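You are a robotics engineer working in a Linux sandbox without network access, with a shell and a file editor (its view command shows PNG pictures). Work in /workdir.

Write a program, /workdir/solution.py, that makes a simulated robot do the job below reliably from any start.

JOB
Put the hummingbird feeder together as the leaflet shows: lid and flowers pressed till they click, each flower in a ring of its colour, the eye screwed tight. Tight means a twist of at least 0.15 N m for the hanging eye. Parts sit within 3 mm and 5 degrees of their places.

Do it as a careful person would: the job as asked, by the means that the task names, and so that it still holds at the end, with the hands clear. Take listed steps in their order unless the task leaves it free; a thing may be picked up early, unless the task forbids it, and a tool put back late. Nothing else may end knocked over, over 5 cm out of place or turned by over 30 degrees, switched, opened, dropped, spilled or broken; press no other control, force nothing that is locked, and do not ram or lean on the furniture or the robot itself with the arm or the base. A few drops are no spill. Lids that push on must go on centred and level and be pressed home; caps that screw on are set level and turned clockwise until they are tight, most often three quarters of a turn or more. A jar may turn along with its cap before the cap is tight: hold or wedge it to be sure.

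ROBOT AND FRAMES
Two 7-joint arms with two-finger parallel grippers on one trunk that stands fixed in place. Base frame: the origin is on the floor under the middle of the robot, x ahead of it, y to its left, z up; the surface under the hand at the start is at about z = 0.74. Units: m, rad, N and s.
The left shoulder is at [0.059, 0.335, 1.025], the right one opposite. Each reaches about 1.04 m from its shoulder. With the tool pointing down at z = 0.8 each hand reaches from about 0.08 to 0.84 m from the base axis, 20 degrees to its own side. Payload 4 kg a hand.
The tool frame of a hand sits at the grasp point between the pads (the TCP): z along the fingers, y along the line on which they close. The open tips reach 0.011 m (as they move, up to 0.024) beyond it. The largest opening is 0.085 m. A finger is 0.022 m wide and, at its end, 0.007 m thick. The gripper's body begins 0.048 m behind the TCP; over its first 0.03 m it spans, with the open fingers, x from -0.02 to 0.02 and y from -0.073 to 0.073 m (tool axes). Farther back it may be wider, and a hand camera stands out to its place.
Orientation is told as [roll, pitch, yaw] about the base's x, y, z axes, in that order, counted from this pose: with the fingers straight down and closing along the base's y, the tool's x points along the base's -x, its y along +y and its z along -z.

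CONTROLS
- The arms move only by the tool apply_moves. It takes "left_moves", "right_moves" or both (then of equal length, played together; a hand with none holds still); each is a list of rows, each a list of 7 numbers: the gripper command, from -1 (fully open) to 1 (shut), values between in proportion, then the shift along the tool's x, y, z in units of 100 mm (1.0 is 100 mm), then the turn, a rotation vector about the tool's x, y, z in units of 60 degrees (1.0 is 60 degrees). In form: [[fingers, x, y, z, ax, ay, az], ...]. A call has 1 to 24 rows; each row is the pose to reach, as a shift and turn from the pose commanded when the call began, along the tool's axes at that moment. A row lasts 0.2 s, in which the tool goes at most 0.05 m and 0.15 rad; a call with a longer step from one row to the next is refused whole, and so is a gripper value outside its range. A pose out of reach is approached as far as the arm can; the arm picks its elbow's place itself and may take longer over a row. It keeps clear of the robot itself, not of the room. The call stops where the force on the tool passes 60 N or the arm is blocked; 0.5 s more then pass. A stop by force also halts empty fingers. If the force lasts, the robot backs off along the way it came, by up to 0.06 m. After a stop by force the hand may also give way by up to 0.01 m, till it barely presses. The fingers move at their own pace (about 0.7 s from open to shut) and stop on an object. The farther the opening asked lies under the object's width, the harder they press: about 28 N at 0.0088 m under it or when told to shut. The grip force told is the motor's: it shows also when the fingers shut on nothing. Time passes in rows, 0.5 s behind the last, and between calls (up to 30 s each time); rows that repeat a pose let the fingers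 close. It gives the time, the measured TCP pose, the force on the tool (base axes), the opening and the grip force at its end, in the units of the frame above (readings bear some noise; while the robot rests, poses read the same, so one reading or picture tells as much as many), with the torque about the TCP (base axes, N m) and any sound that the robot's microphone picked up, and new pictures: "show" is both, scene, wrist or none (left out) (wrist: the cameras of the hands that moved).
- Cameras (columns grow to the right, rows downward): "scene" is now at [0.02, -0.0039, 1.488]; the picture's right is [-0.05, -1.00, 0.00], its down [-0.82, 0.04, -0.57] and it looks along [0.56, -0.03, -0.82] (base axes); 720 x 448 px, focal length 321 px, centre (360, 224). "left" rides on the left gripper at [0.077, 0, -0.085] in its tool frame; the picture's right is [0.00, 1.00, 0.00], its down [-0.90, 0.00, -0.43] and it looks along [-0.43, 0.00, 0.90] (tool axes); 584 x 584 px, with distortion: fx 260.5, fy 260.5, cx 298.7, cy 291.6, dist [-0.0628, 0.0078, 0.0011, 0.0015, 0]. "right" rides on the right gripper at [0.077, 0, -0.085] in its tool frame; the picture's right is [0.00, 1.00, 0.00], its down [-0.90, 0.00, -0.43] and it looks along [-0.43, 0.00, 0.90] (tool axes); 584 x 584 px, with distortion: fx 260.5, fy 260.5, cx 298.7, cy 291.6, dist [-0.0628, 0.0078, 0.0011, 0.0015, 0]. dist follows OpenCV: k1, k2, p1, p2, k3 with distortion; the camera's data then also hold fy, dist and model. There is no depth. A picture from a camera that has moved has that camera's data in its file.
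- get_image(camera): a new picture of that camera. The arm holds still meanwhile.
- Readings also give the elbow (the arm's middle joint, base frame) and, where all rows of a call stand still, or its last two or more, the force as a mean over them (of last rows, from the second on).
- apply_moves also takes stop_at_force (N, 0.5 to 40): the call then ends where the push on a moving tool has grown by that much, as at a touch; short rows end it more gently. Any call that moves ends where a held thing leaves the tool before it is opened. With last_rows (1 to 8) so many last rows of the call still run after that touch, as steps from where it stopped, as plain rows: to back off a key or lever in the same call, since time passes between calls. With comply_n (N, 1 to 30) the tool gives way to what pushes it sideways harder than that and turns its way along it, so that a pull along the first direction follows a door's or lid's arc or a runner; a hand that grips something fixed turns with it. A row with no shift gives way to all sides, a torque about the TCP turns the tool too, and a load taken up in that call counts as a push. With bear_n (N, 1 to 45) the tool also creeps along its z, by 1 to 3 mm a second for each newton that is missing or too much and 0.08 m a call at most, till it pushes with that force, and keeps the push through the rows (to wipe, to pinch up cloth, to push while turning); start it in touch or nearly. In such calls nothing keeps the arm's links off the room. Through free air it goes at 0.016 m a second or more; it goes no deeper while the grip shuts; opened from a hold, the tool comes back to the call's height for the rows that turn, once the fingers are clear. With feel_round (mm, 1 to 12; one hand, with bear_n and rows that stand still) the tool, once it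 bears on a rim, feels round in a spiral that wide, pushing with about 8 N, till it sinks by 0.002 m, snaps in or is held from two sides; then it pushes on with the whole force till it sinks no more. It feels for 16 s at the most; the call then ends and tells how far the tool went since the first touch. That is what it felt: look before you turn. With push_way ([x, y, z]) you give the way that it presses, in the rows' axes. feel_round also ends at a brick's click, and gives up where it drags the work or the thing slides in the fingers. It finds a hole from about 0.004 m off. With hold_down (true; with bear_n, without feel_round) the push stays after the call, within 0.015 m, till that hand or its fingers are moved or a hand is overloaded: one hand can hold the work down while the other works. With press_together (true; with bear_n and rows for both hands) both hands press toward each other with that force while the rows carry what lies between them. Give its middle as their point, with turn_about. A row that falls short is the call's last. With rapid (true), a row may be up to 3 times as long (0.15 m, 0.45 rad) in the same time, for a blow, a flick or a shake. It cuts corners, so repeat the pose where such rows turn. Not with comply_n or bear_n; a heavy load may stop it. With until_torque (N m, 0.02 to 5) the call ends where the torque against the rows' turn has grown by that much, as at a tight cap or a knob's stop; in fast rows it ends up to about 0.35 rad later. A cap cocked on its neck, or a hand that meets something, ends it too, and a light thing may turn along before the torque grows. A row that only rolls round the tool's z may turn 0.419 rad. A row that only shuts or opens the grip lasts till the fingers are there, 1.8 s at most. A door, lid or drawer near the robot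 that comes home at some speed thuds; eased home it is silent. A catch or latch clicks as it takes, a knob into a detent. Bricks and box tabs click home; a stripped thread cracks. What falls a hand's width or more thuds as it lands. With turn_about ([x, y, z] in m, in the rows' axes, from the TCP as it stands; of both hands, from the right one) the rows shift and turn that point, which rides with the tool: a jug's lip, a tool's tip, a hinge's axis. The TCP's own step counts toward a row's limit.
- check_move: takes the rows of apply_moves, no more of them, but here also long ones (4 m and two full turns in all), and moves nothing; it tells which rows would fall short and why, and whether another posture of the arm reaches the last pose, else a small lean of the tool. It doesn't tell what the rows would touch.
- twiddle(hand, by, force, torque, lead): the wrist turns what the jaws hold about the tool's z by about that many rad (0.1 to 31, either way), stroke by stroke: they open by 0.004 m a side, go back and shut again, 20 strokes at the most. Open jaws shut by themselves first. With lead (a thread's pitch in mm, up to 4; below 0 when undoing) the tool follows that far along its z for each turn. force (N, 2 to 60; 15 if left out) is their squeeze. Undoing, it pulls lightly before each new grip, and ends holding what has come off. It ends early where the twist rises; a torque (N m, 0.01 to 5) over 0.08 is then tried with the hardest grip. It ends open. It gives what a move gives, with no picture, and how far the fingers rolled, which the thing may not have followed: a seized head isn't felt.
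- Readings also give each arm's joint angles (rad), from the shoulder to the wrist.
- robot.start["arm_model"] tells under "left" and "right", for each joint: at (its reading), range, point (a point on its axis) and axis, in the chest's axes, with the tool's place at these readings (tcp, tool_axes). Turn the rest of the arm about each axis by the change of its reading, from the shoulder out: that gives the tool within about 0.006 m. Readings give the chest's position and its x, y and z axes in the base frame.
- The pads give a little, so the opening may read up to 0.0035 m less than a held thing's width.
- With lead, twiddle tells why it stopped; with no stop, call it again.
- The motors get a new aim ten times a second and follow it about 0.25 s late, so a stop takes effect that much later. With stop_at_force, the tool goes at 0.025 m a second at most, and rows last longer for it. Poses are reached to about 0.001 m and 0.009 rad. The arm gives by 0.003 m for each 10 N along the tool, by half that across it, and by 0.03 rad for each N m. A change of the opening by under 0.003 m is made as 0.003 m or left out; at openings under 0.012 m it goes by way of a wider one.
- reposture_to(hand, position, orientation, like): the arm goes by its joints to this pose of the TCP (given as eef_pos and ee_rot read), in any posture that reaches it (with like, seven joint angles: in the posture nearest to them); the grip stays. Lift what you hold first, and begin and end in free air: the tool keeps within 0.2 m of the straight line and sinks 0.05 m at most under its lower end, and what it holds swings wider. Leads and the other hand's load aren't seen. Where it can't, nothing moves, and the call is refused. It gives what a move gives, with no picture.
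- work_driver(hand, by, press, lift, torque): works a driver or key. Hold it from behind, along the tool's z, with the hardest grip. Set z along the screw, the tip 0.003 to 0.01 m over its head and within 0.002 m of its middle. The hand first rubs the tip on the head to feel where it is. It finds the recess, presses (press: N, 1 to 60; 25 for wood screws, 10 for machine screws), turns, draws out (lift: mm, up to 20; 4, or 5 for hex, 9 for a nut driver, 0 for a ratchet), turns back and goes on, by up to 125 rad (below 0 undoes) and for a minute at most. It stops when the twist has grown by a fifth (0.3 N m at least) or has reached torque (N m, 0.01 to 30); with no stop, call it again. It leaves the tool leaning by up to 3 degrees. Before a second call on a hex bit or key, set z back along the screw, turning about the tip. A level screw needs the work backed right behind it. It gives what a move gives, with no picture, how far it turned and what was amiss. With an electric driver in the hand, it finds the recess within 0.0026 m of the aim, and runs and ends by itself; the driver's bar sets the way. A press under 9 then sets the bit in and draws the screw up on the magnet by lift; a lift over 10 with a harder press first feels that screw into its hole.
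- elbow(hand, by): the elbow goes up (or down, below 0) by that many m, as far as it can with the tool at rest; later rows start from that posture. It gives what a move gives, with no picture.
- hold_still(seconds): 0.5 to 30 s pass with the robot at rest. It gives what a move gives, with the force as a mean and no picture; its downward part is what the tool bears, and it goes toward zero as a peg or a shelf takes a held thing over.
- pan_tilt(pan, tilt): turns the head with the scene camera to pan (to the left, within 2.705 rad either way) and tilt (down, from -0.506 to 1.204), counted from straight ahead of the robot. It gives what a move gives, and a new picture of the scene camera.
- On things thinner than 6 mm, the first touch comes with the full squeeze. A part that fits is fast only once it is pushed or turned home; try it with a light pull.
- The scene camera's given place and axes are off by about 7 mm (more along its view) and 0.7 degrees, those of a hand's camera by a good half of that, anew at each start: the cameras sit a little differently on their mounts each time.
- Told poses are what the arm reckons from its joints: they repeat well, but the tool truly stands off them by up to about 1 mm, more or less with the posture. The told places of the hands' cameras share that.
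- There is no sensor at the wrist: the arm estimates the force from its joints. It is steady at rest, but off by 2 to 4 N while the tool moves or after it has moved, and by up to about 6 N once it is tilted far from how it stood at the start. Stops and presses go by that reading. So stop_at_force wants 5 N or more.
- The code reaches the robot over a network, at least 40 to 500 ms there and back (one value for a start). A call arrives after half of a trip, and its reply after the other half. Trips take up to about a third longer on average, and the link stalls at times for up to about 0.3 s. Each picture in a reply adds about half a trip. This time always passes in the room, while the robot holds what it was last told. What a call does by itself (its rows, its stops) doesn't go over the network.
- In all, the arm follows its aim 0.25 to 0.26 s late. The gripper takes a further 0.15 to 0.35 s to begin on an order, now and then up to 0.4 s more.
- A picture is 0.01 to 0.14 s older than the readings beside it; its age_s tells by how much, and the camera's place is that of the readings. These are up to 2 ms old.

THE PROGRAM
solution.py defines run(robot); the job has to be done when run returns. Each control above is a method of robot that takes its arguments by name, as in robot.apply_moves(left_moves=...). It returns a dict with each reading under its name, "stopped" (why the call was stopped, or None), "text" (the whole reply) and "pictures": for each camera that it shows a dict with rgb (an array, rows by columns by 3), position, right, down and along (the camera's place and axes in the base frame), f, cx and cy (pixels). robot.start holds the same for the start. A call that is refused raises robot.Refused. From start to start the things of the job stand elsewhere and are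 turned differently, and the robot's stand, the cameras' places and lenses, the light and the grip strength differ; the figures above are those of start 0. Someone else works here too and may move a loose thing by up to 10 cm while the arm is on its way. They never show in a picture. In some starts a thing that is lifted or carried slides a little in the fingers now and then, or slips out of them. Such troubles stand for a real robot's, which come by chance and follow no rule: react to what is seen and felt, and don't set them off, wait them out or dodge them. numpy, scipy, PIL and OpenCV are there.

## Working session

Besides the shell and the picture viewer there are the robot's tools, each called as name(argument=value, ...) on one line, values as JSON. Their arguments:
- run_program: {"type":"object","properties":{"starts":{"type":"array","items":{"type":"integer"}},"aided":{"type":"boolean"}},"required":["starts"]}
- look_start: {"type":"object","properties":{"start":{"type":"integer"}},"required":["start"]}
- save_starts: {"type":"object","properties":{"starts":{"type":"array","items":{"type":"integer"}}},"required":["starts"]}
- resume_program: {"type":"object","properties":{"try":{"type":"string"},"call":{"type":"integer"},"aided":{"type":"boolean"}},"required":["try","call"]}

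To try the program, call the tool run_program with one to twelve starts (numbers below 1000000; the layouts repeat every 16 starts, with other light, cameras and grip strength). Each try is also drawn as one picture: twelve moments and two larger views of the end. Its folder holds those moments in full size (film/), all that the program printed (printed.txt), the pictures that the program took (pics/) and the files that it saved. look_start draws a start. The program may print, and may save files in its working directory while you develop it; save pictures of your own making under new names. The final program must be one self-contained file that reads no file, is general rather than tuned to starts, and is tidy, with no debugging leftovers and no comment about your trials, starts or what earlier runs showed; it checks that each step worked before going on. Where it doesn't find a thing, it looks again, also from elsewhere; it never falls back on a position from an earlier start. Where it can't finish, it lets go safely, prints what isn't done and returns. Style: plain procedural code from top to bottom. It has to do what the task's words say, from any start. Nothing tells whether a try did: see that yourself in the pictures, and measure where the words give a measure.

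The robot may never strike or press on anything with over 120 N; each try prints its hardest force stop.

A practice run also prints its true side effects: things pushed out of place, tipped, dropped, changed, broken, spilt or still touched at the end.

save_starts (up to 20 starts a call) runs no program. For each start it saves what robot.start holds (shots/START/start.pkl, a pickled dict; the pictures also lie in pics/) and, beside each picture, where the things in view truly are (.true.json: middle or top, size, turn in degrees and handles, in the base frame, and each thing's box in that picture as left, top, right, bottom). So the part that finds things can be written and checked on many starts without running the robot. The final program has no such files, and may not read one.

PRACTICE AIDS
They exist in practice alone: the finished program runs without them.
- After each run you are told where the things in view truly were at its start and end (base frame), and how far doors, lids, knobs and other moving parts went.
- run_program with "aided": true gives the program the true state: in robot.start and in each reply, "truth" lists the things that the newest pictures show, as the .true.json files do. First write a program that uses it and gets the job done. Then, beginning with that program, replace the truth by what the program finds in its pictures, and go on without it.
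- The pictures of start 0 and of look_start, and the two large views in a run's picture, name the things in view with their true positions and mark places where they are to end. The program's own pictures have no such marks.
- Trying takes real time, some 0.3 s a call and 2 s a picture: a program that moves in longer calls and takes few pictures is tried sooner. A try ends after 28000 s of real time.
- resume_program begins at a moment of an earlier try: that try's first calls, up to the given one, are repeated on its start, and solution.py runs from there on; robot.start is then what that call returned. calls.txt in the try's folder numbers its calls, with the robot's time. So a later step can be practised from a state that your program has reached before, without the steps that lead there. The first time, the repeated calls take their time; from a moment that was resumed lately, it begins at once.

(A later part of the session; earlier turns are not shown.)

```bash
cd /workdir && cat src/40_pictures.py src/45_measuring.py
```

```text
# ---------------------------------------------------------------- pictures

def view_from(picture, mount, hidden):
    """A picture with its camera. Colours are put on a scale that spreads out the highlights and the shadows;
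    a fourth channel is 0 where the convex pieces in `hidden` cover the picture."""
    told = frame(picture["position"])
    told[:3, :3] = Rotation.from_matrix(np.column_stack([picture[k] for k in ("right", "down", "along")])).as_matrix()
    view = SimpleNamespace(told=told, pose=told @ mount, dist=picture["dist"],
                           focal=np.array([picture["f"], picture["fy"]]),
                           middle=np.array([picture["cx"], picture["cy"]]))
    rgb = cv2.GaussianBlur(picture["rgb"].astype(np.float32), (0, 0), 0.6)
    free = np.ones(rgb.shape[:2], np.uint8)
    for piece in hidden:
        cv2.fillConvexPoly(free, cv2.convexHull(project(view, piece).astype(np.int32)), 0)
    view.image = np.dstack([np.log((rgb + 10) / (290 - rgb)), cv2.erode(free, np.ones((13, 13)))]).astype(np.float32)
    return view


def unmasked(view):
    return SimpleNamespace(**{**vars(view), "image": np.maximum(view.image, np.float32([-9, -9, -9, 1]))})


def look(hand):
    tool = pose_of(hand)
    hidden = [apply(tool, box) for box in box_points(hand_boxes(width_of(hand))[:7], 3)]
    if bot.held[hand]:
        hidden += [apply(tool @ bot.held[hand].pose, piece) for piece in SHAPES[bot.held[hand].kind]]
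    return view_from(bot.robot.get_image(camera=hand)["pictures"][hand], bot.mount[hand], hidden)


def project(view, points):
    local = apply(inv(view.pose), points)
    depth = np.maximum(local[..., 2], 0.3 * norm(local, axis=-1))
    x, y = local[..., 0] / depth, local[..., 1] / depth
    k1, k2, p1, p2, k3 = view.dist
    r2 = x * x + y * y
    radial = 1 + r2 * (k1 + r2 * (k2 + r2 * k3))
    bent = [x * radial + 2 * p1 * x * y + p2 * (r2 + 2 * x * x), y * radial + 2 * p2 * x * y + p1 * (r2 + 2 * y * y)]
    return np.stack(bent, axis=-1) * view.focal + view.middle


def sample(image, pixels):
    flat = pixels.astype(np.float32).reshape(-1, pixels.shape[-2], 2)
    return cv2.remap(image, flat, None, cv2.INTER_LINEAR).reshape(*pixels.shape[:-1], -1)


def grid(middle, count, pitch):
    """A level square of points around the middle, x along the columns and y along the rows."""
    steps = np.arange(-count, count + 1) * pitch
    return middle + np.stack(np.meshgrid(steps, steps, [0.0]), axis=-1)[:, :, 0]


def on_level(view, points, level):
    """Where the camera's lines of sight through the points meet that height."""
    eye = view.pose[:3, 3]
    return eye + (points - eye) * ((level - eye[2]) / (points[..., 2:] - eye[2]))


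def tones(view, middle, count, pitch):
    """The picture as seen from above on a level, with maps from 0 to 1 of the parts' colours.
    Colours are judged against the green of the table top nearby, which evens out light and exposure."""
    below = grid(np.append(view.pose[:2, 3], TABLE), 30, 0.008)
    table = sample(view.image, project(view, below)).reshape(-1, 4)
    table = table[table[:, 3] > 0.9, :3]
    if len(table) < 300:
        raise Trouble("the table top isn't in view")
    green = table @ [-1, 2, -1]
    table = table[green > np.percentile(green, 90) - 0.2]
    points = grid(middle, count, pitch)
    image = sample(view.image, project(view, points))
    seen = image[..., 3] > 0.99
    red, light, blue = np.moveaxis(image[..., :3] - np.median(table, axis=0), 2, 0)
    warm, yellow = red - light, light - blue
    hue = yellow - 0.7 * warm
    plain = (seen & (np.abs(warm) < 0.2) & (np.abs(yellow) < 0.25) & (np.abs(light + 0.2) < 0.9)).astype(np.float32)
    box = (int(0.08 / pitch),) * 2
    light = light - cv2.blur(light * plain, box) / (cv2.blur(plain, box) + 0.02)

    def ramp(value, threshold, width):
        return np.clip((value - threshold) / width + 0.5, 0, 1) * seen

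    bright = ramp(light, 0.55, 0.4) * ramp(-warm, -0.8, 0.2)
    return {"points": points, "seen": seen.astype(np.float32), "table": plain, "hue": hue, "light": light,
            "red": ramp(warm - 0.7 * yellow, 0.75, 0.4),
            "yellow": ramp(hue, 0.2, 0.2),
            "white": bright * ramp(-yellow, -0.18, 0.15),
            "bright": np.maximum(bright, ramp(hue, 0.2, 0.2)),
            "dark": ramp(-light, 0.45, 0.7) * ramp(-warm, -0.75, 0.2),
            "black": ramp(1.5 * warm - light, 0.95, 0.5) * ramp(-warm, -0.6, 0.2) * ramp(-yellow, -0.25, 0.15)}


def ring_mean(values, seen, inner, outer):
    """For each pixel, the mean of the values that are seen in a ring round it; radii in pixels."""
    radius = norm(grid(np.zeros(3), int(outer), 1.0), axis=2)
    ring = ((inner <= radius) & (radius <= outer)).astype(np.float32)
    total, count = (cv2.filter2D(image, -1, ring / ring.sum(), borderType=cv2.BORDER_CONSTANT)
                    for image in (values, seen))
    return total / np.maximum(count, 0.65)


def spot_large(view, kind):
    """The place of the dish, lid or perch over the table, and how clearly it shows: about 1 at best."""
    part, pitch, found = LARGE[kind], 0.002, []
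    for height in part.heights:
        maps = tones(view, np.append(view.pose[:2, 3], TABLE + height), 190, pitch)
        score = ring_mean(maps[part.tone], maps["seen"], part.inner / pitch, part.outer / pitch)
        score -= ring_mean(maps[part.tone], maps["seen"], part.outer / pitch + 2, part.outer / pitch + 6)
        score *= (NEAREST < maps["points"][..., 0]) & (maps["points"][..., 0] < FARTHEST)
        best = np.unravel_index(score.argmax(), score.shape)
        found.append((maps["points"][best] - height * UP, score[best]))
    return max(found, key=lambda spot: spot[1])


def without_thin(image, thinnest):
    return cv2.morphologyEx(image, cv2.MORPH_OPEN, cv2.getStructuringElement(cv2.MORPH_ELLIPSE, (thinnest, thinnest)))


def spot_small(view):
    """The flowers, spacers, moats and eyes that the picture seems to show, as (kind, rough middle)."""
    pitch = 0.001
    maps = tones(view, np.append(view.pose[:2, 3], TABLE + 0.016), 300, pitch)
    found = []
    for tone, thinnest in (("bright", 3), ("yellow", 3), ("white", 7), ("black", 7), ("red", 7)):
        mask = without_thin((maps[tone] > 0.5).astype(np.uint8), thinnest)
        for outline in cv2.findContours(mask, cv2.RETR_LIST, cv2.CHAIN_APPROX_NONE)[0]:
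            (column, row), radius = cv2.minEnclosingCircle(outline)
            area = -cv2.contourArea(outline, oriented=True)
            if not 4 < radius < 42 or area < 1.1 * radius ** 2:
                continue
            around = np.array([column, row]) + (radius + 5) * heading(np.linspace(0, 2 * np.pi, 36))[None, :, :2]
            outside = {name: sample(maps[name], around).mean() for name in maps if name != "points"}
            within = cv2.fillPoly(np.zeros_like(mask), [outline], 1) > 0
            inside = {name: maps[name][within].mean() for name in ("hue", "dark", "light")}
            inside["hole"] = hole_area(maps, column, row)
            kind = small_kind(tone, radius, area, inside, outside)
            if kind and outside["seen"] > 0.85:
                found.append((kind, maps["points"][int(row), int(column)]))
    return found


def hole_area(maps, column, row):
    """How many pixels near that one are as dark as a hole. A flower has only a small dot; a thumb nut, which
    looks much like it, has a bore."""
    return np.sum(cv2.getRectSubPix(maps["light"], (13, 13), (column, row)) < -0.5)


def small_kind(tone, radius, area, inside, outside):
    """What a patch of colour may be, from its size in mm and from what lies in it and round it."""
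    if tone == "red":
        return "moat" if radius > 24 and outside["table"] > 0.4 else None
    if tone == "black":
        partly_red = area > 200 and outside["red"] > 0.2 and outside["table"] + outside["red"] > 0.6
        return "spacer" if radius < 27 and inside["light"] < -1.1 and (outside["table"] > 0.6 or partly_red) else None
    if outside["white"] > 0.4 or area < 330 or inside["hue"] < -0.55:
        return None
    if radius > 18 and inside["dark"] > 0.1 and inside["hue"] > 0:
        return "eye" if radius < 32 and outside["table"] + outside["red"] > 0.3 else None
    distinct = inside["hue"] > 0.4 or inside["light"] - outside["light"] > 1.05 or area > 2.25 * radius ** 2
    return flower_of(inside["hue"]) if distinct and radius < 23 and inside["hole"] < BORE else None


def flower_of(hue):
    return "yellow flower" if hue > 0.08 else "white flower"


def flower_shown(views, pose):
    """Which of the two kinds the flower in that pose is."""
    return flower_of(np.mean([np.median(tones(view, apply(pose, 0.016 * UP), 45, 0.001)["hue"][39:52, 39:52])
                              for view in views]))


def round_centre(view, guess, inner, outer, search):
    """The common centre of the round edges between two radii, on the level of the guess, whatever their colours.
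    Also tells for what share of the way round the clearest of them shows."""
    pixel = norm(guess - view.pose[:3, 3]) / view.focal[0]
    pitch = pixel / 2
    count = int((outer + search) / pitch) + 12
    flat = sample(view.image, project(view, grid(guess, count, pitch)))
    radii = np.arange(inner, outer + pixel / 2, 0.8 * pixel)
    spokes = radii[:, None, None] * heading(np.linspace(0, 2 * np.pi, 40, endpoint=False))[:, :2] / pitch
    centre = np.zeros(3)
    for steps, step in ((int(search / pixel) + 1, pixel), (3, pixel / 3), (3, pixel / 9)):
        centres = grid(centre, steps, step).reshape(-1, 3)
        rings = sample(flat, (count + centres[:, None, None, :2] / pitch + spokes).reshape(len(centres), -1, 2))
        rings = rings.reshape(len(centres), len(radii), -1, 4)
        slopes = np.diff(rings[..., :3], axis=1) * (np.minimum(rings[:, 1:, :, 3:], rings[:, :-1, :, 3:]) > 0.99)
        slopes /= np.sqrt(np.einsum("...c,...c", slopes, slopes)[..., None] + 0.25 ** 2)
        agreement = np.sum(slopes.mean(axis=2) ** 2, axis=2)
        best = agreement.sum(axis=1).argmax()
        centre = centres[best]
    return guess + centre, np.sqrt(agreement[best].max())


# ---------------------------------------------------------------- measuring

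def misses(pose, sightings):
    """By how many pixels a part in that pose misses its sightings, each a (view, point on the part, pixel)."""
    return np.array([project(view, apply(pose, point)) - pixel for view, point, pixel in sightings])


def adjusted(pose, sightings, leeway):
    """The pose that best explains the sightings, given how far it may shift along and turn about x, y and z."""
    def errors(shares):
        return np.append(misses(nudged(pose, shares * leeway), sightings), 0.3 * shares)

    return nudged(pose, least_squares(errors, np.zeros(6), loss="soft_l1", f_scale=0.5).x * leeway)


def sighting(view, pose, mark, offset=(0, 0, 0), search=0.005):
    """A round mark of a part that is roughly in that pose, and how clearly it shows."""
    height, inner, outer = mark
    point = offset + height * UP
    centre, clarity = round_centre(view, apply(pose, point), inner, outer, search)
    return (view, point, project(view, centre)), clarity


def rough_lid(view, level):
    """The pose of a level lid at that height, up to a sixth of a turn, from the pattern of its rings or flowers."""
    pitch = 0.002
    maps = tones(view, np.append(view.pose[:2, 3], level + RING[0]), 140, pitch)
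    red, seen = maps["red"], maps["seen"]
    ports = np.minimum(ring_mean(seen - red, seen, 2, 4.5), ring_mean(red, seen, 8, 10))
    best, pose = 0, None
    for turn in np.arange(0, SIXTH, 0.035):
        pattern = np.zeros((61, 61), np.float32)
        columns, rows, _ = np.rint(30 + ports_of(frame(rotvec=turn * UP), 0) / pitch).astype(int).T
        pattern[rows, columns] = 1
        score = cv2.filter2D(ports, -1, pattern, borderType=cv2.BORDER_CONSTANT)
        if score.max() > best:
            best, pose = score.max(), frame(maps["points"].reshape(-1, 3)[score.argmax()] - RING[0] * UP, turn * UP)
    if best < 2:
        raise Trouble("the lid isn't in view")
    return pose


def is_covered(view, top):
    """Whether a flower's head seems to lie round that point: it is bright farther out than a ring of the lid is."""
    circles = top + np.array([0.0075, 0.011, 0.02])[:, None, None] * heading(ALL_ROUND)
    inner, edge, outer = sample(view.image, project(view, circles))[..., 1]
    return np.mean(edge > (np.percentile(inner, 80) + np.percentile(outer, 30)) / 2) > 0.5


def port_sightings(view, lid):
    """For each port that shows: the sighting of its ring, or of the dot of the flower that sits in it."""
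    found = {}
    for port, offset in enumerate(ports_of(np.eye(4), 0)):
        foot = offset + (FLOWER["seat"] - PARTS["lid"].seat) * UP
        seen, clarity = sighting(view, lid, RING, offset)
        if clarity < 0.8 and is_covered(view, apply(lid, foot + DOT[0] * UP)):
            seen, clarity = sighting(view, lid, DOT, foot)
        if clarity > 0.68:
            found[port] = seen
    return found


def measure_lid(views, level, leeway):
    """The lid's pose with its x toward a yellow ring, and for each port that shows whether a flower sits in it."""
    lid = rough_lid(views[0], level)
    for _ in range(2):
        ports = [pair for view in views for pair in port_sightings(view, lid).items()]
        if len(ports) < 3:
            raise Trouble("too few of the lid's ports are in view")
        lid = adjusted(lid, [seen for _, seen in ports], leeway)
    ports = [(port, seen) for port, seen in ports if norm(misses(lid, [seen])) < 2]
    hues, filled = ([], []), {}
    for port, (view, point, _) in ports:
        colours = sample(view.image, project(view, apply(lid, point + 0.008 * heading(ALL_ROUND)))[None])[0]
        hues[port % 2].append(np.median(colours[:, 1] - colours[:, 2]))
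        filled[port] = point[2] > RING[0]
    if len(filled) < 3 or not all(hues):
        raise Trouble("too few of the lid's ports are in view")
    first = int(np.mean(hues[1]) > np.mean(hues[0]))
    return lid @ frame(rotvec=first * SIXTH * UP), {(port - first) % 6: full for port, full in filled.items()}


def measure_feeder(*views):
    """Brings the feeder's pose up to date. Returns, for each port that shows, whether it is filled."""
    lid, filled = measure_lid(views, TABLE + PARTS["lid"].seat, np.array([0.02, 0.02, 0, 0, 0, 0.3]))
    thirds = int(np.rint(bearing_of((inv(lid) @ bot.feeder)[:3, 0]) / THIRD))
    bot.feeder = lid @ frame(rotvec=thirds * THIRD * UP)
    return {(port - 2 * thirds) % 6: full for port, full in filled.items()}


def measure_dish(view):
    place, clarity = spot_large(view, "dish")
    if clarity < 0.4:
        raise Trouble("the dish isn't in view")
    height, inner, outer = DISH_RIM
    return frame(round_centre(view, place + height * UP, inner, outer, 0.006)[0] - height * UP)


def measure_round(views, kind, pose, leeway):
    """The pose of an upright part from the round edges on its top; None if they don't show in every view."""
    seen, clarities = zip(*(sighting(view, pose, PARTS[kind].mark, search=0.008) for view in views))
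    pose = adjusted(pose, seen, leeway)
    return pose if min(clarities) > 0.5 and np.abs(misses(pose, seen)).max() < 2.5 else None


def spokes(view, perch):
    """The turn that brings the perch's x onto a spoke, and how clearly two of the three show: 0.8 at best.
    They can be as light as what lies behind them, so hue counts for more than brightness."""
    angles = np.radians(np.arange(0, 360, 0.5))
    along = np.linspace(0.034, 0.088, 19)[:, None, None] * heading(angles) + 0.003 * UP
    strips = np.array([sample(view.image, project(view, apply(perch, along + side * heading(angles + np.pi / 2))))
                       for side in (-0.005, -0.0012, 0, 0.0012, 0.005)])
    colours = strips[..., :3] @ np.array([[1 / 3, 2.5, 0], [1 / 3, -2.5, 2.5], [1 / 3, 0, -2.5]])
    left, right = colours[1:4].mean(axis=0) - colours[[0, 4]]
    ridge = np.sqrt(np.clip(np.sum(left * right, axis=2), 0, 0.64)) * (strips[..., 3].min(axis=0) > 0.99)
    score = np.median(np.percentile(ridge, 35, axis=0).reshape(3, -1), axis=0)
    near = score.argmax() + np.arange(-8, 9)
    weights = np.maximum(score[near % len(score)] - score.max() / 2, 1e-9)
    return np.radians(0.5) * np.average(near, weights=weights), score.max()


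def measure_perch(view, rough):
    """The pose of the perch near the rough one, with its x along a spoke; None if it doesn't show there."""
    pose = measure_round([view], "perch", rough, ANY_SHIFT * [1, 1, 0, 0, 0, 0])
    if pose is None:
        return None
    turn, clarity = spokes(view, pose)
    return pose @ frame(rotvec=turn * UP) if clarity > 0.3 else None


def shows_spacer(views, seat):
    """Whether the spacer is in its seat: what shows round the rod there is then far less red than the lid."""
    circles = np.array([apply(bot.feeder, 0.07 * heading(ALL_ROUND) + RING[0] * UP),
                        apply(seat, 0.007 * heading(ALL_ROUND) + 0.0175 * UP)])
    lid, tube = np.mean([np.median(sample(view.image, project(view, circles))[..., 0], axis=1) for view in views], 0)
    return lid - tube > 1.25


def shows_well(view, moat):
    """Whether the moat in that place has its open side up: its tube is then lighter than the well round it."""
    circles = middle_of("moat", moat) + 0.012 * UP + np.array([0.0062, 0.017])[:, None, None] * heading(ALL_ROUND)
    tube, well = np.median(sample(view.image, project(view, circles))[..., 0], axis=1)
    return tube - well > 0.12


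def shows_dot(view, flower):
    """Whether a dark dot lies where a flower in that pose has one."""
    patch = sample(view.image, project(view, grid(apply(flower, DOT[0] * UP), 7, 0.0005)))[..., 1]
    return np.percentile(patch, 75) - patch.min() > 0.8


def silhouette(view, points, kind, pose):
    """The part in that pose as the view would show it, drawn on a level grid of points."""
    canvas = np.zeros(points.shape[:2], np.float32)
    corner, pitch = points[0, 0], points[0, 1, 0] - points[0, 0, 0]
    for piece in SHAPES[kind]:
        pixels = (on_level(view, apply(pose, piece), corner[2]) - corner)[:, :2] / pitch
        cv2.fillConvexPoly(canvas, cv2.convexHull(np.rint(pixels * 16).astype(np.int32)), 1.0, shift=4)
    return canvas


def likeness(evidence, kind, pose, search=0):
    """How well the part's silhouettes match the evidence of the views, at shifts of up to so many pixels."""
    size = 0.012 + np.ptp(np.vstack(SHAPES[kind]), axis=0).max() * 0.6
    total = 0
    for view, points, shown in evidence:
        corner, pitch = points[0, 0], points[0, 1, 0] - points[0, 0, 0]
        half = int(size / pitch)
        middle = (on_level(view, middle_of(kind, pose), corner[2]) - corner)[:2] / pitch
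        column, row = np.clip(np.rint(middle), half + search, len(points) - half - search - 1).astype(int)
        drawn = silhouette(view, points[row - half:row + half + 1, column - half:column + half + 1], kind, pose)
        half += search
        total += cv2.matchTemplate(shown[row - half:row + half + 1, column - half:column + half + 1], drawn,
                                   cv2.TM_CCOEFF_NORMED)
    return total / len(evidence)


def evidence_of(views, kind, place, pitch):
    """For each view: a level grid round the place, and how much each point of it looks like the part."""
    maps = [tones(view, place, int((0.2 if kind in LARGE else 0.095) / pitch), pitch) for view in views]
    return [(view, tone["points"], np.float32(tone[PARTS[kind].tone] + (tone["seen"] - tone["table"]) / 2))
            for view, tone in zip(views, maps)]


def best_of(evidence, kind, poses):
    """Of several poses, the one that matches best when it is shifted by up to 24 pixels, as shifted."""
    search, pitch = 24, np.diff(evidence[0][1][0, :2, 0])
    scores = np.array([likeness(evidence, kind, pose, search) for pose in poses])
    index, row, column = np.unravel_index(scores.argmax(), scores.shape)
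    return shifted(poses[index], pitch * np.array([column - search, row - search, 0]))


def refined(evidence, kind, pose, leeway):
    """The pose nearby whose silhouettes match best, and how well: 1 at best."""
    steps = np.diag(leeway)[np.flatnonzero(leeway)]
    best = minimize(lambda shares: -likeness(evidence, kind, nudged(pose, shares @ steps)).max(), np.zeros(len(steps)),
                    method="Nelder-Mead", options={"initial_simplex": np.eye(len(steps) + 1, len(steps)),
                                                   "xatol": 0.05, "fatol": 0.002, "maxfev": 150})
    return nudged(pose, best.x @ steps), -best.fun


def match_small(views, kind, place):
    """How a small part near the place rests, if it is of that kind: its pose and how well that matches.
    Its top has to show what belongs there: a round mark, a flower's dot, the moat's well or its underside."""
    rough, fine = (evidence_of(views, kind, np.append(place[:2], TABLE + 0.016), pitch) for pitch in (0.001, 0.0005))
    fits = []
    for tilt in PARTS[kind].rests:
        round_only = tilt % 180 == 0 and kind != "eye"
        poses = [resting(kind, np.append(place[:2], TABLE + height), np.radians(tilt), turn)
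                 for turn, height in product([0] if round_only else ALL_ROUND, (0, 0.012, 0.024, 0.036))]
        leeway = np.array([0.002, 0.002, 0.004, 0, 0, 0 if round_only else 0.12])
        pose, score = refined(fine, kind, best_of(rough, kind, poses), leeway)
        if tilt == 0 and PARTS[kind].mark:
            marked = measure_round(views, kind, pose, ANY_SHIFT)
            if marked is not None and marked[2, 3] > TABLE - 0.0035:
                pose, score = marked, max(likeness(fine, kind, marked).max() + 0.08, 0.76)
            else:
                score -= 0.08
        above = points_of(kind, pose)[:, 2].min() - TABLE
        if above < 0.003 and (tilt > 0 or not PARTS[kind].mark):
            pose, score = refined(fine, kind, shifted(pose, -above * UP), leeway * [1, 1, 0, 1, 1, 1])
        if kind in FLOWERS and 0 < tilt < 90 and not shows_dot(views[0], pose):
            score -= 0.08
        if kind == "moat" and round_only and shows_well(views[0], pose) != (tilt == 0):
            score -= 0.3
        fits.append((pose, score - 0.03 * (above > 0.007)))
    return max(fits, key=lambda fit: fit[1])


def dark_on_lid(view):
    """A level grid over the feeder, and how clearly something dark and thicker than the perch lies at each point."""
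    points = grid(np.append(bot.feeder[:2, 3], LID_TOP + 0.012), 135, 0.001)
    red = sample(view.image, project(view, points))[..., 0]
    on_lid = norm((on_level(view, points, LID_TOP) - bot.feeder[:3, 3])[..., :2], axis=2) < LARGE["lid"].outer
    return points, without_thin(np.float32(np.clip(2 * (np.median(red[on_lid]) - red - 1.1), 0, 1) * on_lid), 13)


def match_stray_spacer(views, place):
    """The pose of the spacer if it lies on the lid or leans on something there, and how well that matches."""
    evidence = [(view, *dark_on_lid(view)) for view in views]
    poses = [resting("spacer", np.append(place[:2], LID_TOP), tilt, turn)
             for tilt, turn in product((0.5, 1, 1.5), ALL_ROUND)]
    return refined(evidence, "spacer", best_of(evidence, "spacer", poses), np.array([0.002] * 3 + [0.2] * 3))


def match_lid(views, place):
    """The pose of the lid near the place, from its outline. It may lean on the dish or stand against the rod."""
    evidence = evidence_of(views, "lid", np.append(place[:2], TABLE + 0.05), 0.002)
    poses = [resting("lid", place, tilt, turn) for tilt, turn in product((0.2, 0.5, 0.8, 1.1), ALL_ROUND)]
    pose = best_of(evidence, "lid", poses)
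    for _ in range(2):
        pose, _ = refined(evidence, "lid", pose, np.array([0.004, 0.004, 0.006, 0.08, 0.08, 0]))
    return pose


def match_perch(views, place):
    """The rough pose of the perch near the place, from its rim. It may lie flat, lean on something or lie on top."""
    evidence = evidence_of(views, "perch", np.append(place[:2], TABLE + 0.025), 0.002)
    poses = [resting("perch's rim", np.append(place[:2], TABLE + height), tilt, turn)
             for (height, tilt), turn in product(((0, 0.03), (0, 0.2), (0, 0.35), (0.03, 0.1)), ALL_ROUND[::2])]
    pose, _ = refined(evidence, "perch's rim", best_of(evidence, "perch's rim", poses),
                      np.array([0.003, 0.003, 0.006, 0.06, 0.06, 0]))
    return frame(np.append(pose[:2, 3], TABLE)) if pose[2, 3] < TABLE + 0.004 else pose


def match_eye(views):
    """The pose of the eye if it stands on the rod, else None. Its sides mirror the moat, so only its top counts."""
    seat = frame(np.append(bot.feeder[:2, 3], TABLE + PARTS["eye"].seat))
    evidence = evidence_of(views, "eye", middle_of("eye", seat), 0.0005)
    pose = max((seat @ frame(rotvec=turn * UP) for turn in ALL_ROUND[:12]),
               key=lambda pose: likeness(evidence, "eye's top", pose).max())
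    pose, score = refined(evidence, "eye's top", pose, np.array([0.001, 0.001, 0.003, 0, 0, 0.15]))
    return pose if score > 0.45 else None
```

```bash
cd /workdir && cat src/50_finding.py src/60_planning.py
```

```text
# ---------------------------------------------------------------- finding the parts

def calibrate(hand, lid):
    """Works out how the hand's camera truly sits on its mount, from pictures of the lid taken from all round."""
    middle, views, sightings, first = lid[:3, 3], [], [], None
    for turn, lean, higher, back, left in ((-1.4, 0.68, 0, 0.1, 0), (-1.4, 0.1, 0, -0.04, 0), (-0.5, 0.3, 0.13, 0, 0.1),
                                           (0, 0.68, 0, 0, 0), (0, 0.68, 0, 0.1, -0.1), (0.5, 0.3, 0.13, 0.1, 0),
                                           (1.4, 0.1, 0, -0.04, 0), (1.4, 0.68, 0, 0.1, 0)):
        ways = [(6 * abs(off), [camera_over(middle, LOOKING_Z + higher,
                                            tool_pose(middle, outward(hand, middle) + turn + off, lean), back, left)])
                for off in np.arange(-1.2, 1.3, 0.3)]
        if min(effort(hand, *poses) for _, poses in ways) < 8:
            travel_easiest(hand, ways)
            set_opening(hand, FULL_OPENING)
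            views.append(look(hand))
            own = rough_lid(views[-1], middle[2])
            first = own if first is None else first
            own = own @ frame(rotvec=np.rint(bearing_of((inv(own) @ first)[:3, 0]) / SIXTH) * SIXTH * UP)
            sightings += port_sightings(views[-1], own).values()
    if len(sightings) < 20:
        raise Trouble(f"the {hand} camera saw too little of the lid")
    leeway = np.array([0.02, 0.02, 0.001, 0.005, 0.005, 0.1] + 3 * [0.005] + 3 * [0.006])

    def errors(shares):
        change = shares * leeway
        for view in views:
            view.pose = view.told @ frame(change[6:9], change[9:])
        return np.append(misses(nudged(first, change[:6]), sightings), 0.5 * shares)

    shares = least_squares(errors, np.zeros(12), loss="soft_l1", f_scale=0.7).x
    if np.percentile(np.abs(errors(shares)), 90) > 1.3:
        raise Trouble(f"the lid didn't lie still for the {hand} camera")
    bot.mount[hand] = frame(*(shares * leeway)[6:].reshape(2, 3))
    bot.calibrated.append(hand)


def to_do():
    return list((Counter(STEPS) - Counter(kind for kind, _ in bot.fitted)).elements())


def loose(kind, pose, doubt=0.0):
    """A part that isn't fitted yet. The doubt is how far from above it the camera was that placed it."""
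    return SimpleNamespace(kind=kind, pose=pose, doubt=doubt)


def known(kind):
    return [thing for thing in bot.things if thing.kind == kind]


def forget(*things):
    bot.things = [other for other in bot.things if all(other is not thing for thing in things)]


def family(kind):
    return "bright" if kind in FLOWERS + ("eye",) else kind


def is_spurious(view, kind, place):
    """Whether a small thing that seems to be there is in truth a piece of the feeder or of a large part.
    What lies on the feeder is only believed from straight above it."""
    on_lid = frame(on_level(view, place, LID_TOP + 0.005))
    if bot.fitted and apart(on_lid, bot.feeder) < 0.085:
        ports = ports_of(bot.feeder, 0)[list(bot.ports)]
        return (apart(view.pose, bot.feeder) > 0.03 or apart(on_lid, bot.feeder) < 0.022
                or any(apart(on_lid, frame(port)) < 0.008 for port in ports))
    return any(apart(thing.pose, frame(place)) < LARGE[thing.kind].outer + 0.008
               for thing in bot.things if thing.kind in LARGE and (thing.kind != "perch" or kind == "spacer"))


def note(view):
    """Adds the small parts that the picture shows to those known. The view from most nearly above counts."""
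    for kind, place in spot_small(view):
        if kind in to_do() and not is_spurious(view, kind, place):
            seen = loose(kind, resting(kind, np.append(place[:2], TABLE)), apart(view.pose, frame(place)))
            twins = [thing for thing in bot.things if family(thing.kind) == family(kind)
                     and norm((middle_of(thing.kind, thing.pose) - place)[:2]) < 0.024]
            if all(seen.doubt < twin.doubt for twin in twins):
                forget(*twins)
                bot.things.append(seen)


def survey(wide=False):
    """Looks over the table from above, and notes afresh where the feeder and the loose parts are."""
    spots = [(0.42, -0.2), (0.64, -0.2), (0.64, 0.1), (0.64, 0.36), (0.42, 0.36), (0.42, 0.1)]
    if wide:
        spots = [(0.28, -0.1), (0.36, -0.4), (0.66, -0.42), (0.53, -0.1), (0.72, -0.1),
                 (0.72, 0.22), (0.66, 0.48), (0.36, 0.48), (0.53, 0.22), (0.28, 0.22)]
    views = []
    for spot in spots:
        point = np.append(spot, TABLE)
        hand = nearer_hand(point)
        ways = [(abs(turn), [camera_over(point, TABLE + 0.36, tool_pose(point, turn, 0.35))]) for turn in (0, -1, 1)]
        travel_easiest(hand, ways)
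        set_opening(hand, FULL_OPENING)
        views.append(look(hand))
    bot.things = []
    for kind in LARGE:
        (place, clarity), view = max(((spot_large(view, kind), view) for view in views), key=lambda seen: seen[0][1])
        if clarity > 0.3 and (kind in to_do() or not bot.fitted):
            bot.things.append(loose(kind, frame(place)))
        elif clarity > 0.3 and kind == "lid":
            place = on_level(view, place + RING[0] * UP, LID_TOP)
            if apart(frame(place), bot.feeder) > 0.02:
                bot.feeder = shifted(bot.feeder, (place - bot.feeder[:3, 3]) * [1, 1, 0])
    for view in views:
        note(view)
    bot.surveyed = True


def close_views(point):
    """Two close pictures of the point: from straight above, and at a slant."""
    hand = nearer_hand(point) if nearer_hand(point) in bot.calibrated else bot.calibrated[0]
    ways = []
    for turn, lean, slant in product(np.arange(-2, 2.1, 0.4), (0, 0.45, FULL_LEAN),
                                     ((0.14, 0), (0.06, 0.13), (0.06, -0.13))):
        pose = tool_pose(point, outward(hand, point) + turn, lean)
        ways.append((abs(turn) + abs(lean - 0.45) + 3 * (lean == 0) + 5 * abs(slant[1]),
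                     [camera_over(point, LOOKING_Z, pose, *slant), camera_over(point, LOOKING_Z, pose)]))
    _, above = travel_easiest(hand, ways)
    set_opening(hand, FULL_OPENING)
    view = look(hand)
    go(hand, above)
    return look(hand), view


def examine_large(views, thing):
    """The pose of the dish, lid or perch; None if it isn't under the camera, and then its place is corrected."""
    place, clarity = spot_large(views[0], thing.kind)
    if clarity < 0.3:
        raise Trouble(f"the {thing.kind} isn't where it was")
    thing.pose = frame(place)
    if thing.kind == "lid" and apart(thing.pose, bot.feeder) < 0.12:
        pose = match_lid(views, place)
        if tilt_of(pose) > 0.4:
            return pose
    if apart(thing.pose, views[0].pose) > 0.025:
        return None
    if thing.kind == "dish":
        return measure_dish(views[0])
    if thing.kind == "lid":
        return measure_lid(views, TABLE, ANY_POSE)[0]
    return measure_perch(views[0], match_perch(views, place))


def is_built_in(kind, pose):
    """Whether a small part in that pose would be inside the feeder, and so can't be a loose one."""
    middle = frame(middle_of(kind, pose))
    sunk = apart(middle, bot.feeder) < 0.07 and points_of(kind, pose)[:, 2].min() < LID_TOP - 0.006
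    return bool(bot.fitted) and (sunk or any(apart(middle, bot.feeder @ other) < 0.014 for _, other in bot.fitted))


def lies_on_feeder(thing):
    return apart(thing.pose, bot.feeder) < 0.11 and points_of(thing.kind, thing.pose)[:, 2].min() > LID_TOP - 0.012


def examine_small(views, thing):
    """The pose of a small part, whose kind may be corrected; None if no loose part is there."""
    if thing.kind == "moat" and lies_on_feeder(thing):
        return measure_round(views, "moat", thing.pose, ANY_SHIFT)
    if thing.kind == "spacer" and 0.02 < apart(thing.pose, bot.feeder) < 0.08:
        pose, score = match_stray_spacer(views, middle_of("spacer", thing.pose))
        return pose if score > 0.68 else None
    kinds = [kind for kind in dict.fromkeys(to_do()) if family(kind) == family(thing.kind)]
    fits = [(*match_small(views, kind, middle_of(thing.kind, thing.pose)), kind) for kind in kinds]
    pose, score, kind = max(fits, key=lambda fit: fit[1])
    if score < 0.72 or is_built_in(kind, pose):
        return None
    if kind in FLOWERS:
        kind = flower_shown(views, pose)
        if hole_area(tones(views[0], apply(pose, 0.016 * UP), 45, 0.001), 45, 45) >= BORE:
            return None
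    thing.kind = kind
    return pose


def examine(thing):
    """Measures a loose part from close by. Returns whether it is there."""
    for _ in range(3):
        views = close_views(middle_of(thing.kind, thing.pose))
        pose = (examine_large if thing.kind in LARGE else examine_small)(views, thing)
        if pose is not None or thing.kind not in LARGE:
            break
    if pose is None:
        forget(thing)
        if apart(thing.pose, bot.feeder) < 0.15:
            bot.last_place = thing.pose
    else:
        points = points_of(thing.kind, pose)
        above, pitch = points[:, 2].min() - TABLE, max(np.ptp(points[:, 0]), 0.027) / 50
        amid_table = tones(views[0], middle_of(thing.kind, pose), 45, pitch)["table"].mean() > 0.35
        on_table = above < (0.008 if amid_table else 0.0025)
        thing.pose, thing.doubt = shifted(pose, -above * on_table * UP), 0
    note(views[0])
    return pose is not None


def misses_at(thing):
    return sum(apart(thing.pose, pose) < 0.025 for pose in bot.missed)


def is_hemmed_in(thing):
    """Whether a part lies under the feeder's edge, or has proved to be too near it for the fingers."""
    points = points_of(thing.kind, thing.pose)
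    radii = norm(points[points[:, 2] < LID_TOP - 0.012, :2] - bot.feeder[:2, 3], axis=1)
    edge = LARGE["lid" if "perch" in to_do() else "perch"].outer
    return bool(bot.fitted) and radii.min(initial=1) < edge + 0.005 + 0.015 * misses_at(thing)


def find(kind):
    """A loose part of that kind, measured from close by. Where none is known, the table is searched again.
    None if there is none to be seen."""
    def drawback(thing):
        return apart(thing.pose, bot.feeder) + 0.2 * misses_at(thing) + (thing.kind != kind)

    examined = []
    for search in ("known", "near", "wide"):
        if search != "known":
            survey(wide=search == "wide")
        while True:
            likely = [thing for thing in bot.things
                      if (thing.kind == kind or search == "wide" and family(thing.kind) == family(kind))
                      and all(apart(thing.pose, pose) > 0.02 for pose in examined)
                      and norm(thing.pose[:2, 3] - shoulder(nearer_hand(thing.pose[:3, 3]))[:2]) < 0.88]
            if not likely:
                break
            thing = min(likely, key=drawback)
            examined.append(thing.pose)
            if examine(thing) and thing.kind == kind:
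                return thing
    return None


def follow_perch(view):
    """Notes by how much the fitted perch is turned from where it belongs."""
    seat = shifted(bot.feeder, (PARTS["perch"].seat - PARTS["lid"].seat) * UP)
    turn, clarity = spokes(view, seat)
    if clarity > 0.3:
        bot.askew = wrapped(turn - SIXTH / 2, THIRD)
        perch = inv(bot.feeder) @ seat @ frame(rotvec=turn * UP)
        bot.fitted = [(kind, perch if kind == "perch" else pose) for kind, pose in bot.fitted]


def look_at_feeder():
    """Measures the feeder from close by, and notes what its ports hold and how the perch is turned.
    Returns the pictures."""
    for _ in range(3):
        views = close_views(bot.feeder[:3, 3])
        bot.ports = measure_feeder(views[0])
        if apart(views[0].pose, bot.feeder) < 0.02:
            bot.fitted = [(kind, pose) for kind, pose in bot.fitted
                          if kind not in FLOWERS or bot.ports.get(port_at(pose), True)]
            if bot.fitted:
                note(views[0])
            if "perch" not in to_do():
                follow_perch(views[0])
            return views
    raise Trouble("the feeder doesn't stay put")


def note_stray_moat(view):
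    """Looks for the moat on top of the feeder. Its red doesn't stand out there, so only its round edges tell."""
    height, inner, outer = PARTS["moat"].mark
    guesses = grid(np.append(bot.feeder[:2, 3], LID_TOP + 0.01 + height), 3, 0.03).reshape(-1, 3)
    centre, clarity = max((round_centre(view, guess, inner, outer, 0.015) for guess in guesses), key=lambda fit: fit[1])
    if clarity > 0.5:
        bot.things.append(loose("moat", frame(centre - height * UP)))


def note_stray_spacer(view):
    """Looks for the spacer on top of the feeder."""
    points, dark = dark_on_lid(view)
    dark = cv2.GaussianBlur(dark, (0, 0), 6)
    if dark.max() > 0.42:
        bot.things.append(loose("spacer", resting("spacer", points.reshape(-1, 3)[dark.argmax()] - 0.012 * UP)))


def shown_in_seat(views, kind):
    """The pose of the lid, perch, spacer, moat or eye if it shows on the rod, in or near its seat; else None."""
    seat = frame(np.append(bot.feeder[:2, 3], TABLE + PARTS[kind].seat))
    if kind == "lid":
        return bot.feeder if measure_lid(views, seat[2, 3], ANY_POSE)[0][2, 3] > seat[2, 3] - 0.01 else None
    if kind == "spacer":
        return seat if shows_spacer(views, seat) else None
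    if kind == "eye":
        return match_eye(views)
    pose = measure_perch(views[0], seat) if kind == "perch" else measure_round(views, kind, seat, ANY_SHIFT)
    if pose is None or apart(pose, seat) > 0.005 or pose[2, 3] < seat[2, 3] - 0.008:
        return None
    return pose if kind == "perch" or shows_well(views[0], pose) else None


def find_on_feeder(kind, near):
    """The pose of a part of that kind that shows in or near its seat but isn't counted as fitted; else None.
    Of several flowers, it is the nearest to the given pose."""
    views = look_at_feeder()
    if kind in FLOWERS:
        counted = [port_at(pose) for fitted, pose in bot.fitted if fitted == kind]
        ports = [port for port, full in bot.ports.items() if full and FLOWERS[port % 2] == kind and port not in counted]
        poses = map(frame, ports_of(bot.feeder, FLOWER["seat"] - PARTS["lid"].seat)[ports])
        return min(poses, key=lambda pose: apart(pose, near), default=None)
    pose = shown_in_seat(views, kind)
    if pose is None and kind == "spacer":
        note_stray_spacer(views[0])
    if pose is None and kind == "moat":
        note_stray_moat(views[0])
    return pose


# ---------------------------------------------------------------- planning

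def grip_pose(kind, bearing, lean):
    """The tool's pose in the part's own frame, for taking it by its upper end."""
    part = PARTS[kind]
    inset = 0.009 * np.sin(lean)
    pose = tool_pose(np.zeros(3), bearing, lean)
    on_axis = apply(pose, [-inset, 0, finger_reach(part.width)])
    return shifted(pose, (part.corner + (0.011 - inset) * np.sin(lean)) * UP - on_axis)


def tips_on(point, bearing, lean, opening):
    """The tool's pose with the lowest edge of the finger tips at the point."""
    tool = tool_pose(np.zeros(3), bearing, lean)
    return shifted(tool, point - apply(tool, [-0.011 * np.sign(lean), 0, finger_reach(opening)]))


def grip_option(cost, hand, pose, width, tilt=0.0, rough=False):
    """A way to take a part: the tool's pose in the part's own frame, the width between the fingers and the tilt at
    which the part can be set down again. A rough grip is only good for that."""
    return SimpleNamespace(cost=cost, hand=hand, pose=pose, width=width, tilt=tilt, rough=rough)


def top_grips(thing, onward):
    """The options for taking a part by its upper end, given what each hand and lean cost later on."""
    grips = [(cost, hand, grip_pose(thing.kind, bearing, lean))
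             for (hand, lean), cost in onward.items() for bearing in PARTS[thing.kind].bearings]
    return [grip_option(cost + 10 * abs((thing.pose @ grip)[2, 1]), hand, grip, PARTS[thing.kind].width)
            for cost, hand, grip in grips]


def grip_across(thing, tool, point, width):
    """A grip, turned like the tool, with the ends of the pads round the point but clear of what the part lies on."""
    tool = shifted(tool, point - apply(tool, (finger_reach(width) - 0.007) * UP))
    short = points_of(thing.kind, thing.pose)[:, 2].min() + 0.0025 - hand_points(tool, width + GAPE)[:, 2].min()
    return inv(thing.pose) @ shifted(tool, max(short, 0) * UP)


def foot_grips(thing, height, width, onward):
    """The options for taking a part that doesn't stand upright from above, at that height on its axis, given what
    each hand and lean cost once it is passed on."""
    point, axis, options = apply(thing.pose, height * UP), thing.pose[:3, 2], []
    for bearing, lean, roll, hand in product(ALL_ROUND if axis[2] < -0.9 else [bearing_of(-axis), bearing_of(axis)],
                                             (0, 0.3, -0.3), (0, 0.25, -0.25), HANDS):
        tool = frame(rotvec=roll * heading(bearing)) @ tool_pose(np.zeros(3), bearing, lean)
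        cost = (3 * abs(lean) + 8 * abs(roll) + 40 * (tool[:2, 0] @ axis[:2] > 0.4)
                + min(cost for (taker, _), cost in onward.items() if taker != hand))
        options.append(grip_option(cost, hand, grip_across(thing, tool, point, width), width, tilt_of(thing.pose)))
    return options


def rough_grips(thing, extra):
    """The options for taking a part anyhow across its middle, best along its axis or square to it."""
    points, middle, options = points_of(thing.kind, thing.pose), middle_of(thing.kind, thing.pose), []
    for turn, lean, hand in product(ALL_ROUND, (0, 0.35, FULL_LEAN), HANDS):
        tool = tool_pose(np.zeros(3), bearing_of(thing.pose[:3, 2]) + turn, lean)
        across = (points - middle) @ tool[:3, 1]
        grip = grip_across(thing, tool, middle + (across.max() + across.min()) / 2 * tool[:3, 1], np.ptp(across))
        cost = extra + 3 * lean + 100 * np.ptp(across) + 6 * abs(np.sin(2 * turn) * np.sin(tilt_of(thing.pose)))
        options.append(grip_option(cost, hand, grip, np.ptp(across), tilt_of(thing.pose), rough=True))
    return options


def seats_of(kind):
    """The poses in which a part of that kind would sit right, at any turn that it may have."""
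    places = [bot.feeder[:3, 3]]
    if kind in FLOWERS:
        places = [place for port, place in enumerate(ports_of(bot.feeder, 0))
                  if FLOWERS[port % 2] == kind and not bot.ports.get(port)]
    turns = bearing_of(bot.feeder[:3, 0]) + (SIXTH / 2 + THIRD * np.arange(3) if kind == "perch" else ALL_ROUND)
    return [frame(np.append(place[:2], TABLE + PARTS[kind].seat), turn * UP) for place, turn in product(places, turns)]


def obstacles(but=None):
    """Points on the loose parts, on the feeder as far as it is built, and where the fingers have met something."""
    points = [points_of(thing.kind, thing.pose) for thing in bot.things if thing is not but]
    points.append(points_of("dish", shifted(bot.feeder, -PARTS["lid"].seat * UP)))
    points += [points_of(kind, bot.feeder @ pose) for kind, pose in bot.fitted]
    return np.vstack(points + bot.touched)


def work_area():
    """How far ahead, to the left and to the right the room round the parts goes. What stands beyond isn't known."""
    places = np.array([thing.pose[:2, 3] for thing in bot.things])
    return places[:, 0].max() + 0.03, places[:, 1].max() + 0.09, places[:, 1].min() - 0.12


def trespass(pose, opening):
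    """How far the low parts of the hand reach out of the work area. Its far side leans back, as the leaflets do."""
    far, left, right = bot.area
    x, y, height = (hand_points(pose, opening) - TABLE * UP).T
    return np.max([x - far - 0.55 * height, y - left, right - y], axis=0)[height < 0.16].max(initial=-1)


def way_to(kind, tool):
    """The poses that the tool passes through to put a part in its seat; for the eye, a stroke of the wrist too."""
    turns = (0, np.pi / 2, np.pi) if kind == "eye" else (0,)
    return [shifted(tool, max(0.92 - tool[2, 3], 0) * UP)] + [tool @ frame(rotvec=turn * UP) for turn in turns]


def crowding(gap):
    """The cost of a near miss."""
    return 25 * np.clip(1 - gap / 0.008, 0, 1) ** 2


def strain(hand, way, opening, *groups, floor=TABLE):
    """The cost of coming straight down to a pose: hard postures count, and near misses of the groups of points."""
    cost, pose = effort(hand, *way), way[1]
    if not np.isfinite(cost) or hand_points(pose, opening)[:, 2].min() < floor + 0.0005:
        return np.inf
    cost += 4 * max(0.05 - SIDE[hand] * pose[1, 3], 0) + abs(pose[2, 0]) * (1 - np.cos(bearing_of(pose[:3, 0])))
    beyond = trespass(pose, opening)
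    gaps = [min(clearance(shifted(pose, height * UP), opening, points) for height in (0, 0.02, 0.04, 0.07))
            for points in groups]
    return cost + 500 * max(beyond, 0) + sum(map(crowding, gaps + [-beyond]))


def best_seat(hand, kind, grip):
    """The least cost of putting a part that is held so into a seat, and that seat."""
    around = obstacles()
    return min(((strain(hand, way_to(kind, seat @ grip), PARTS[kind].width + RELEASE, around), seat)
                for seat in seats_of(kind)), key=lambda option: option[0], default=(np.inf, None))


def seat_costs(kind):
    """For each hand and lean of the grip, the cost of seating the part. The cost has a limit, since a part that
    can't be seated as it is held can be put down nearer and taken again."""
    return {(hand, lean): min(best_seat(hand, kind, grip_pose(kind, PARTS[kind].bearings[0], lean))[0], 40)
            + 2 * (FULL_LEAN - lean)
            for hand, lean in product(bot.calibrated, (0,) if kind == "eye" else (FULL_LEAN, 0.35, 0))}


def easiest_grip(thing, options, stays=False):
    """The easiest of the options for taking a part. One that stays is in its seat, and is only taken to be turned."""
    around, itself, least, best = obstacles(but=thing), points_of(thing.kind, thing.pose), np.inf, None
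    for option in sorted(options, key=lambda option: option.cost):
        if option.cost < least:
            cost = option.cost + strain(option.hand, way_to(thing.kind if stays else None, thing.pose @ option.pose),
                                        option.width + GAPE, around, itself, floor=itself[:, 2].min())
            least, best = (cost, option) if cost < least else (least, best)
    if best is None:
        raise Trouble(f"the {thing.kind} is out of reach")
    return best


def drawn_back(tool):
    return tool @ frame([0, 0, -0.09])


def effort_aloft(hand, tool):
    """The cost of a pose in the air between the arms, reached along the tool's own axis."""
    if hand_points(drawn_back(tool), 0.04)[:, 2].min() < ROD_TOP + 0.03:
        return np.inf
    return effort(hand, drawn_back(tool), tool)


def plan_pass(giver, onward):
    """Where in the air the part is passed on, and the grip with which the other hand takes it."""
    taker, held = OTHER[giver], bot.held[giver]
    part = PARTS[held.kind]
    offers = []
    for x, swing, slope, spin in product((0.45, 0.55), (0, -0.5, 0.5), (0.6, 0.9, 1.2, 1.5), ALL_ROUND[::2]):
        tipped = frame(rotvec=(-SIDE[taker] * slope, 0, 0))
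        offer = frame([x, 0, TRAVEL_Z], swing * UP) @ tipped @ frame(rotvec=spin * UP)
        offers.append((effort_aloft(giver, offer @ inv(held.pose)), offer))
    giver_points = hand_points(inv(held.pose), width_of(giver))
    grips = []
    for (hand, lean), bearing in product(onward, part.bearings):
        if hand == taker:
            grip = grip_pose(held.kind, bearing, lean)
            gap = clearance(grip, part.width + GAPE, giver_points)
            crossed = abs((held.pose @ grip)[1, 1])
            grips.append((onward[hand, lean] + crowding(gap) + 5 * crossed, grip))
    offers = [(cost + 4 * (straight_way(giver, drawn_back(offer @ inv(held.pose))) is None), offer)
              for cost, offer in sorted(offers, key=lambda offer: offer[0])[:60]]
    options = [(cost + extra + effort_aloft(taker, offer @ grip), offer, grip)
               for cost, offer in offers for extra, grip in sorted(grips, key=lambda grip: grip[0])[:6]]
    cost, offer, grip = min(options, key=lambda option: option[0])
    if not np.isfinite(cost):
        raise Trouble(f"the {held.kind} can't be passed to the {taker} hand")
    return offer, grip
```

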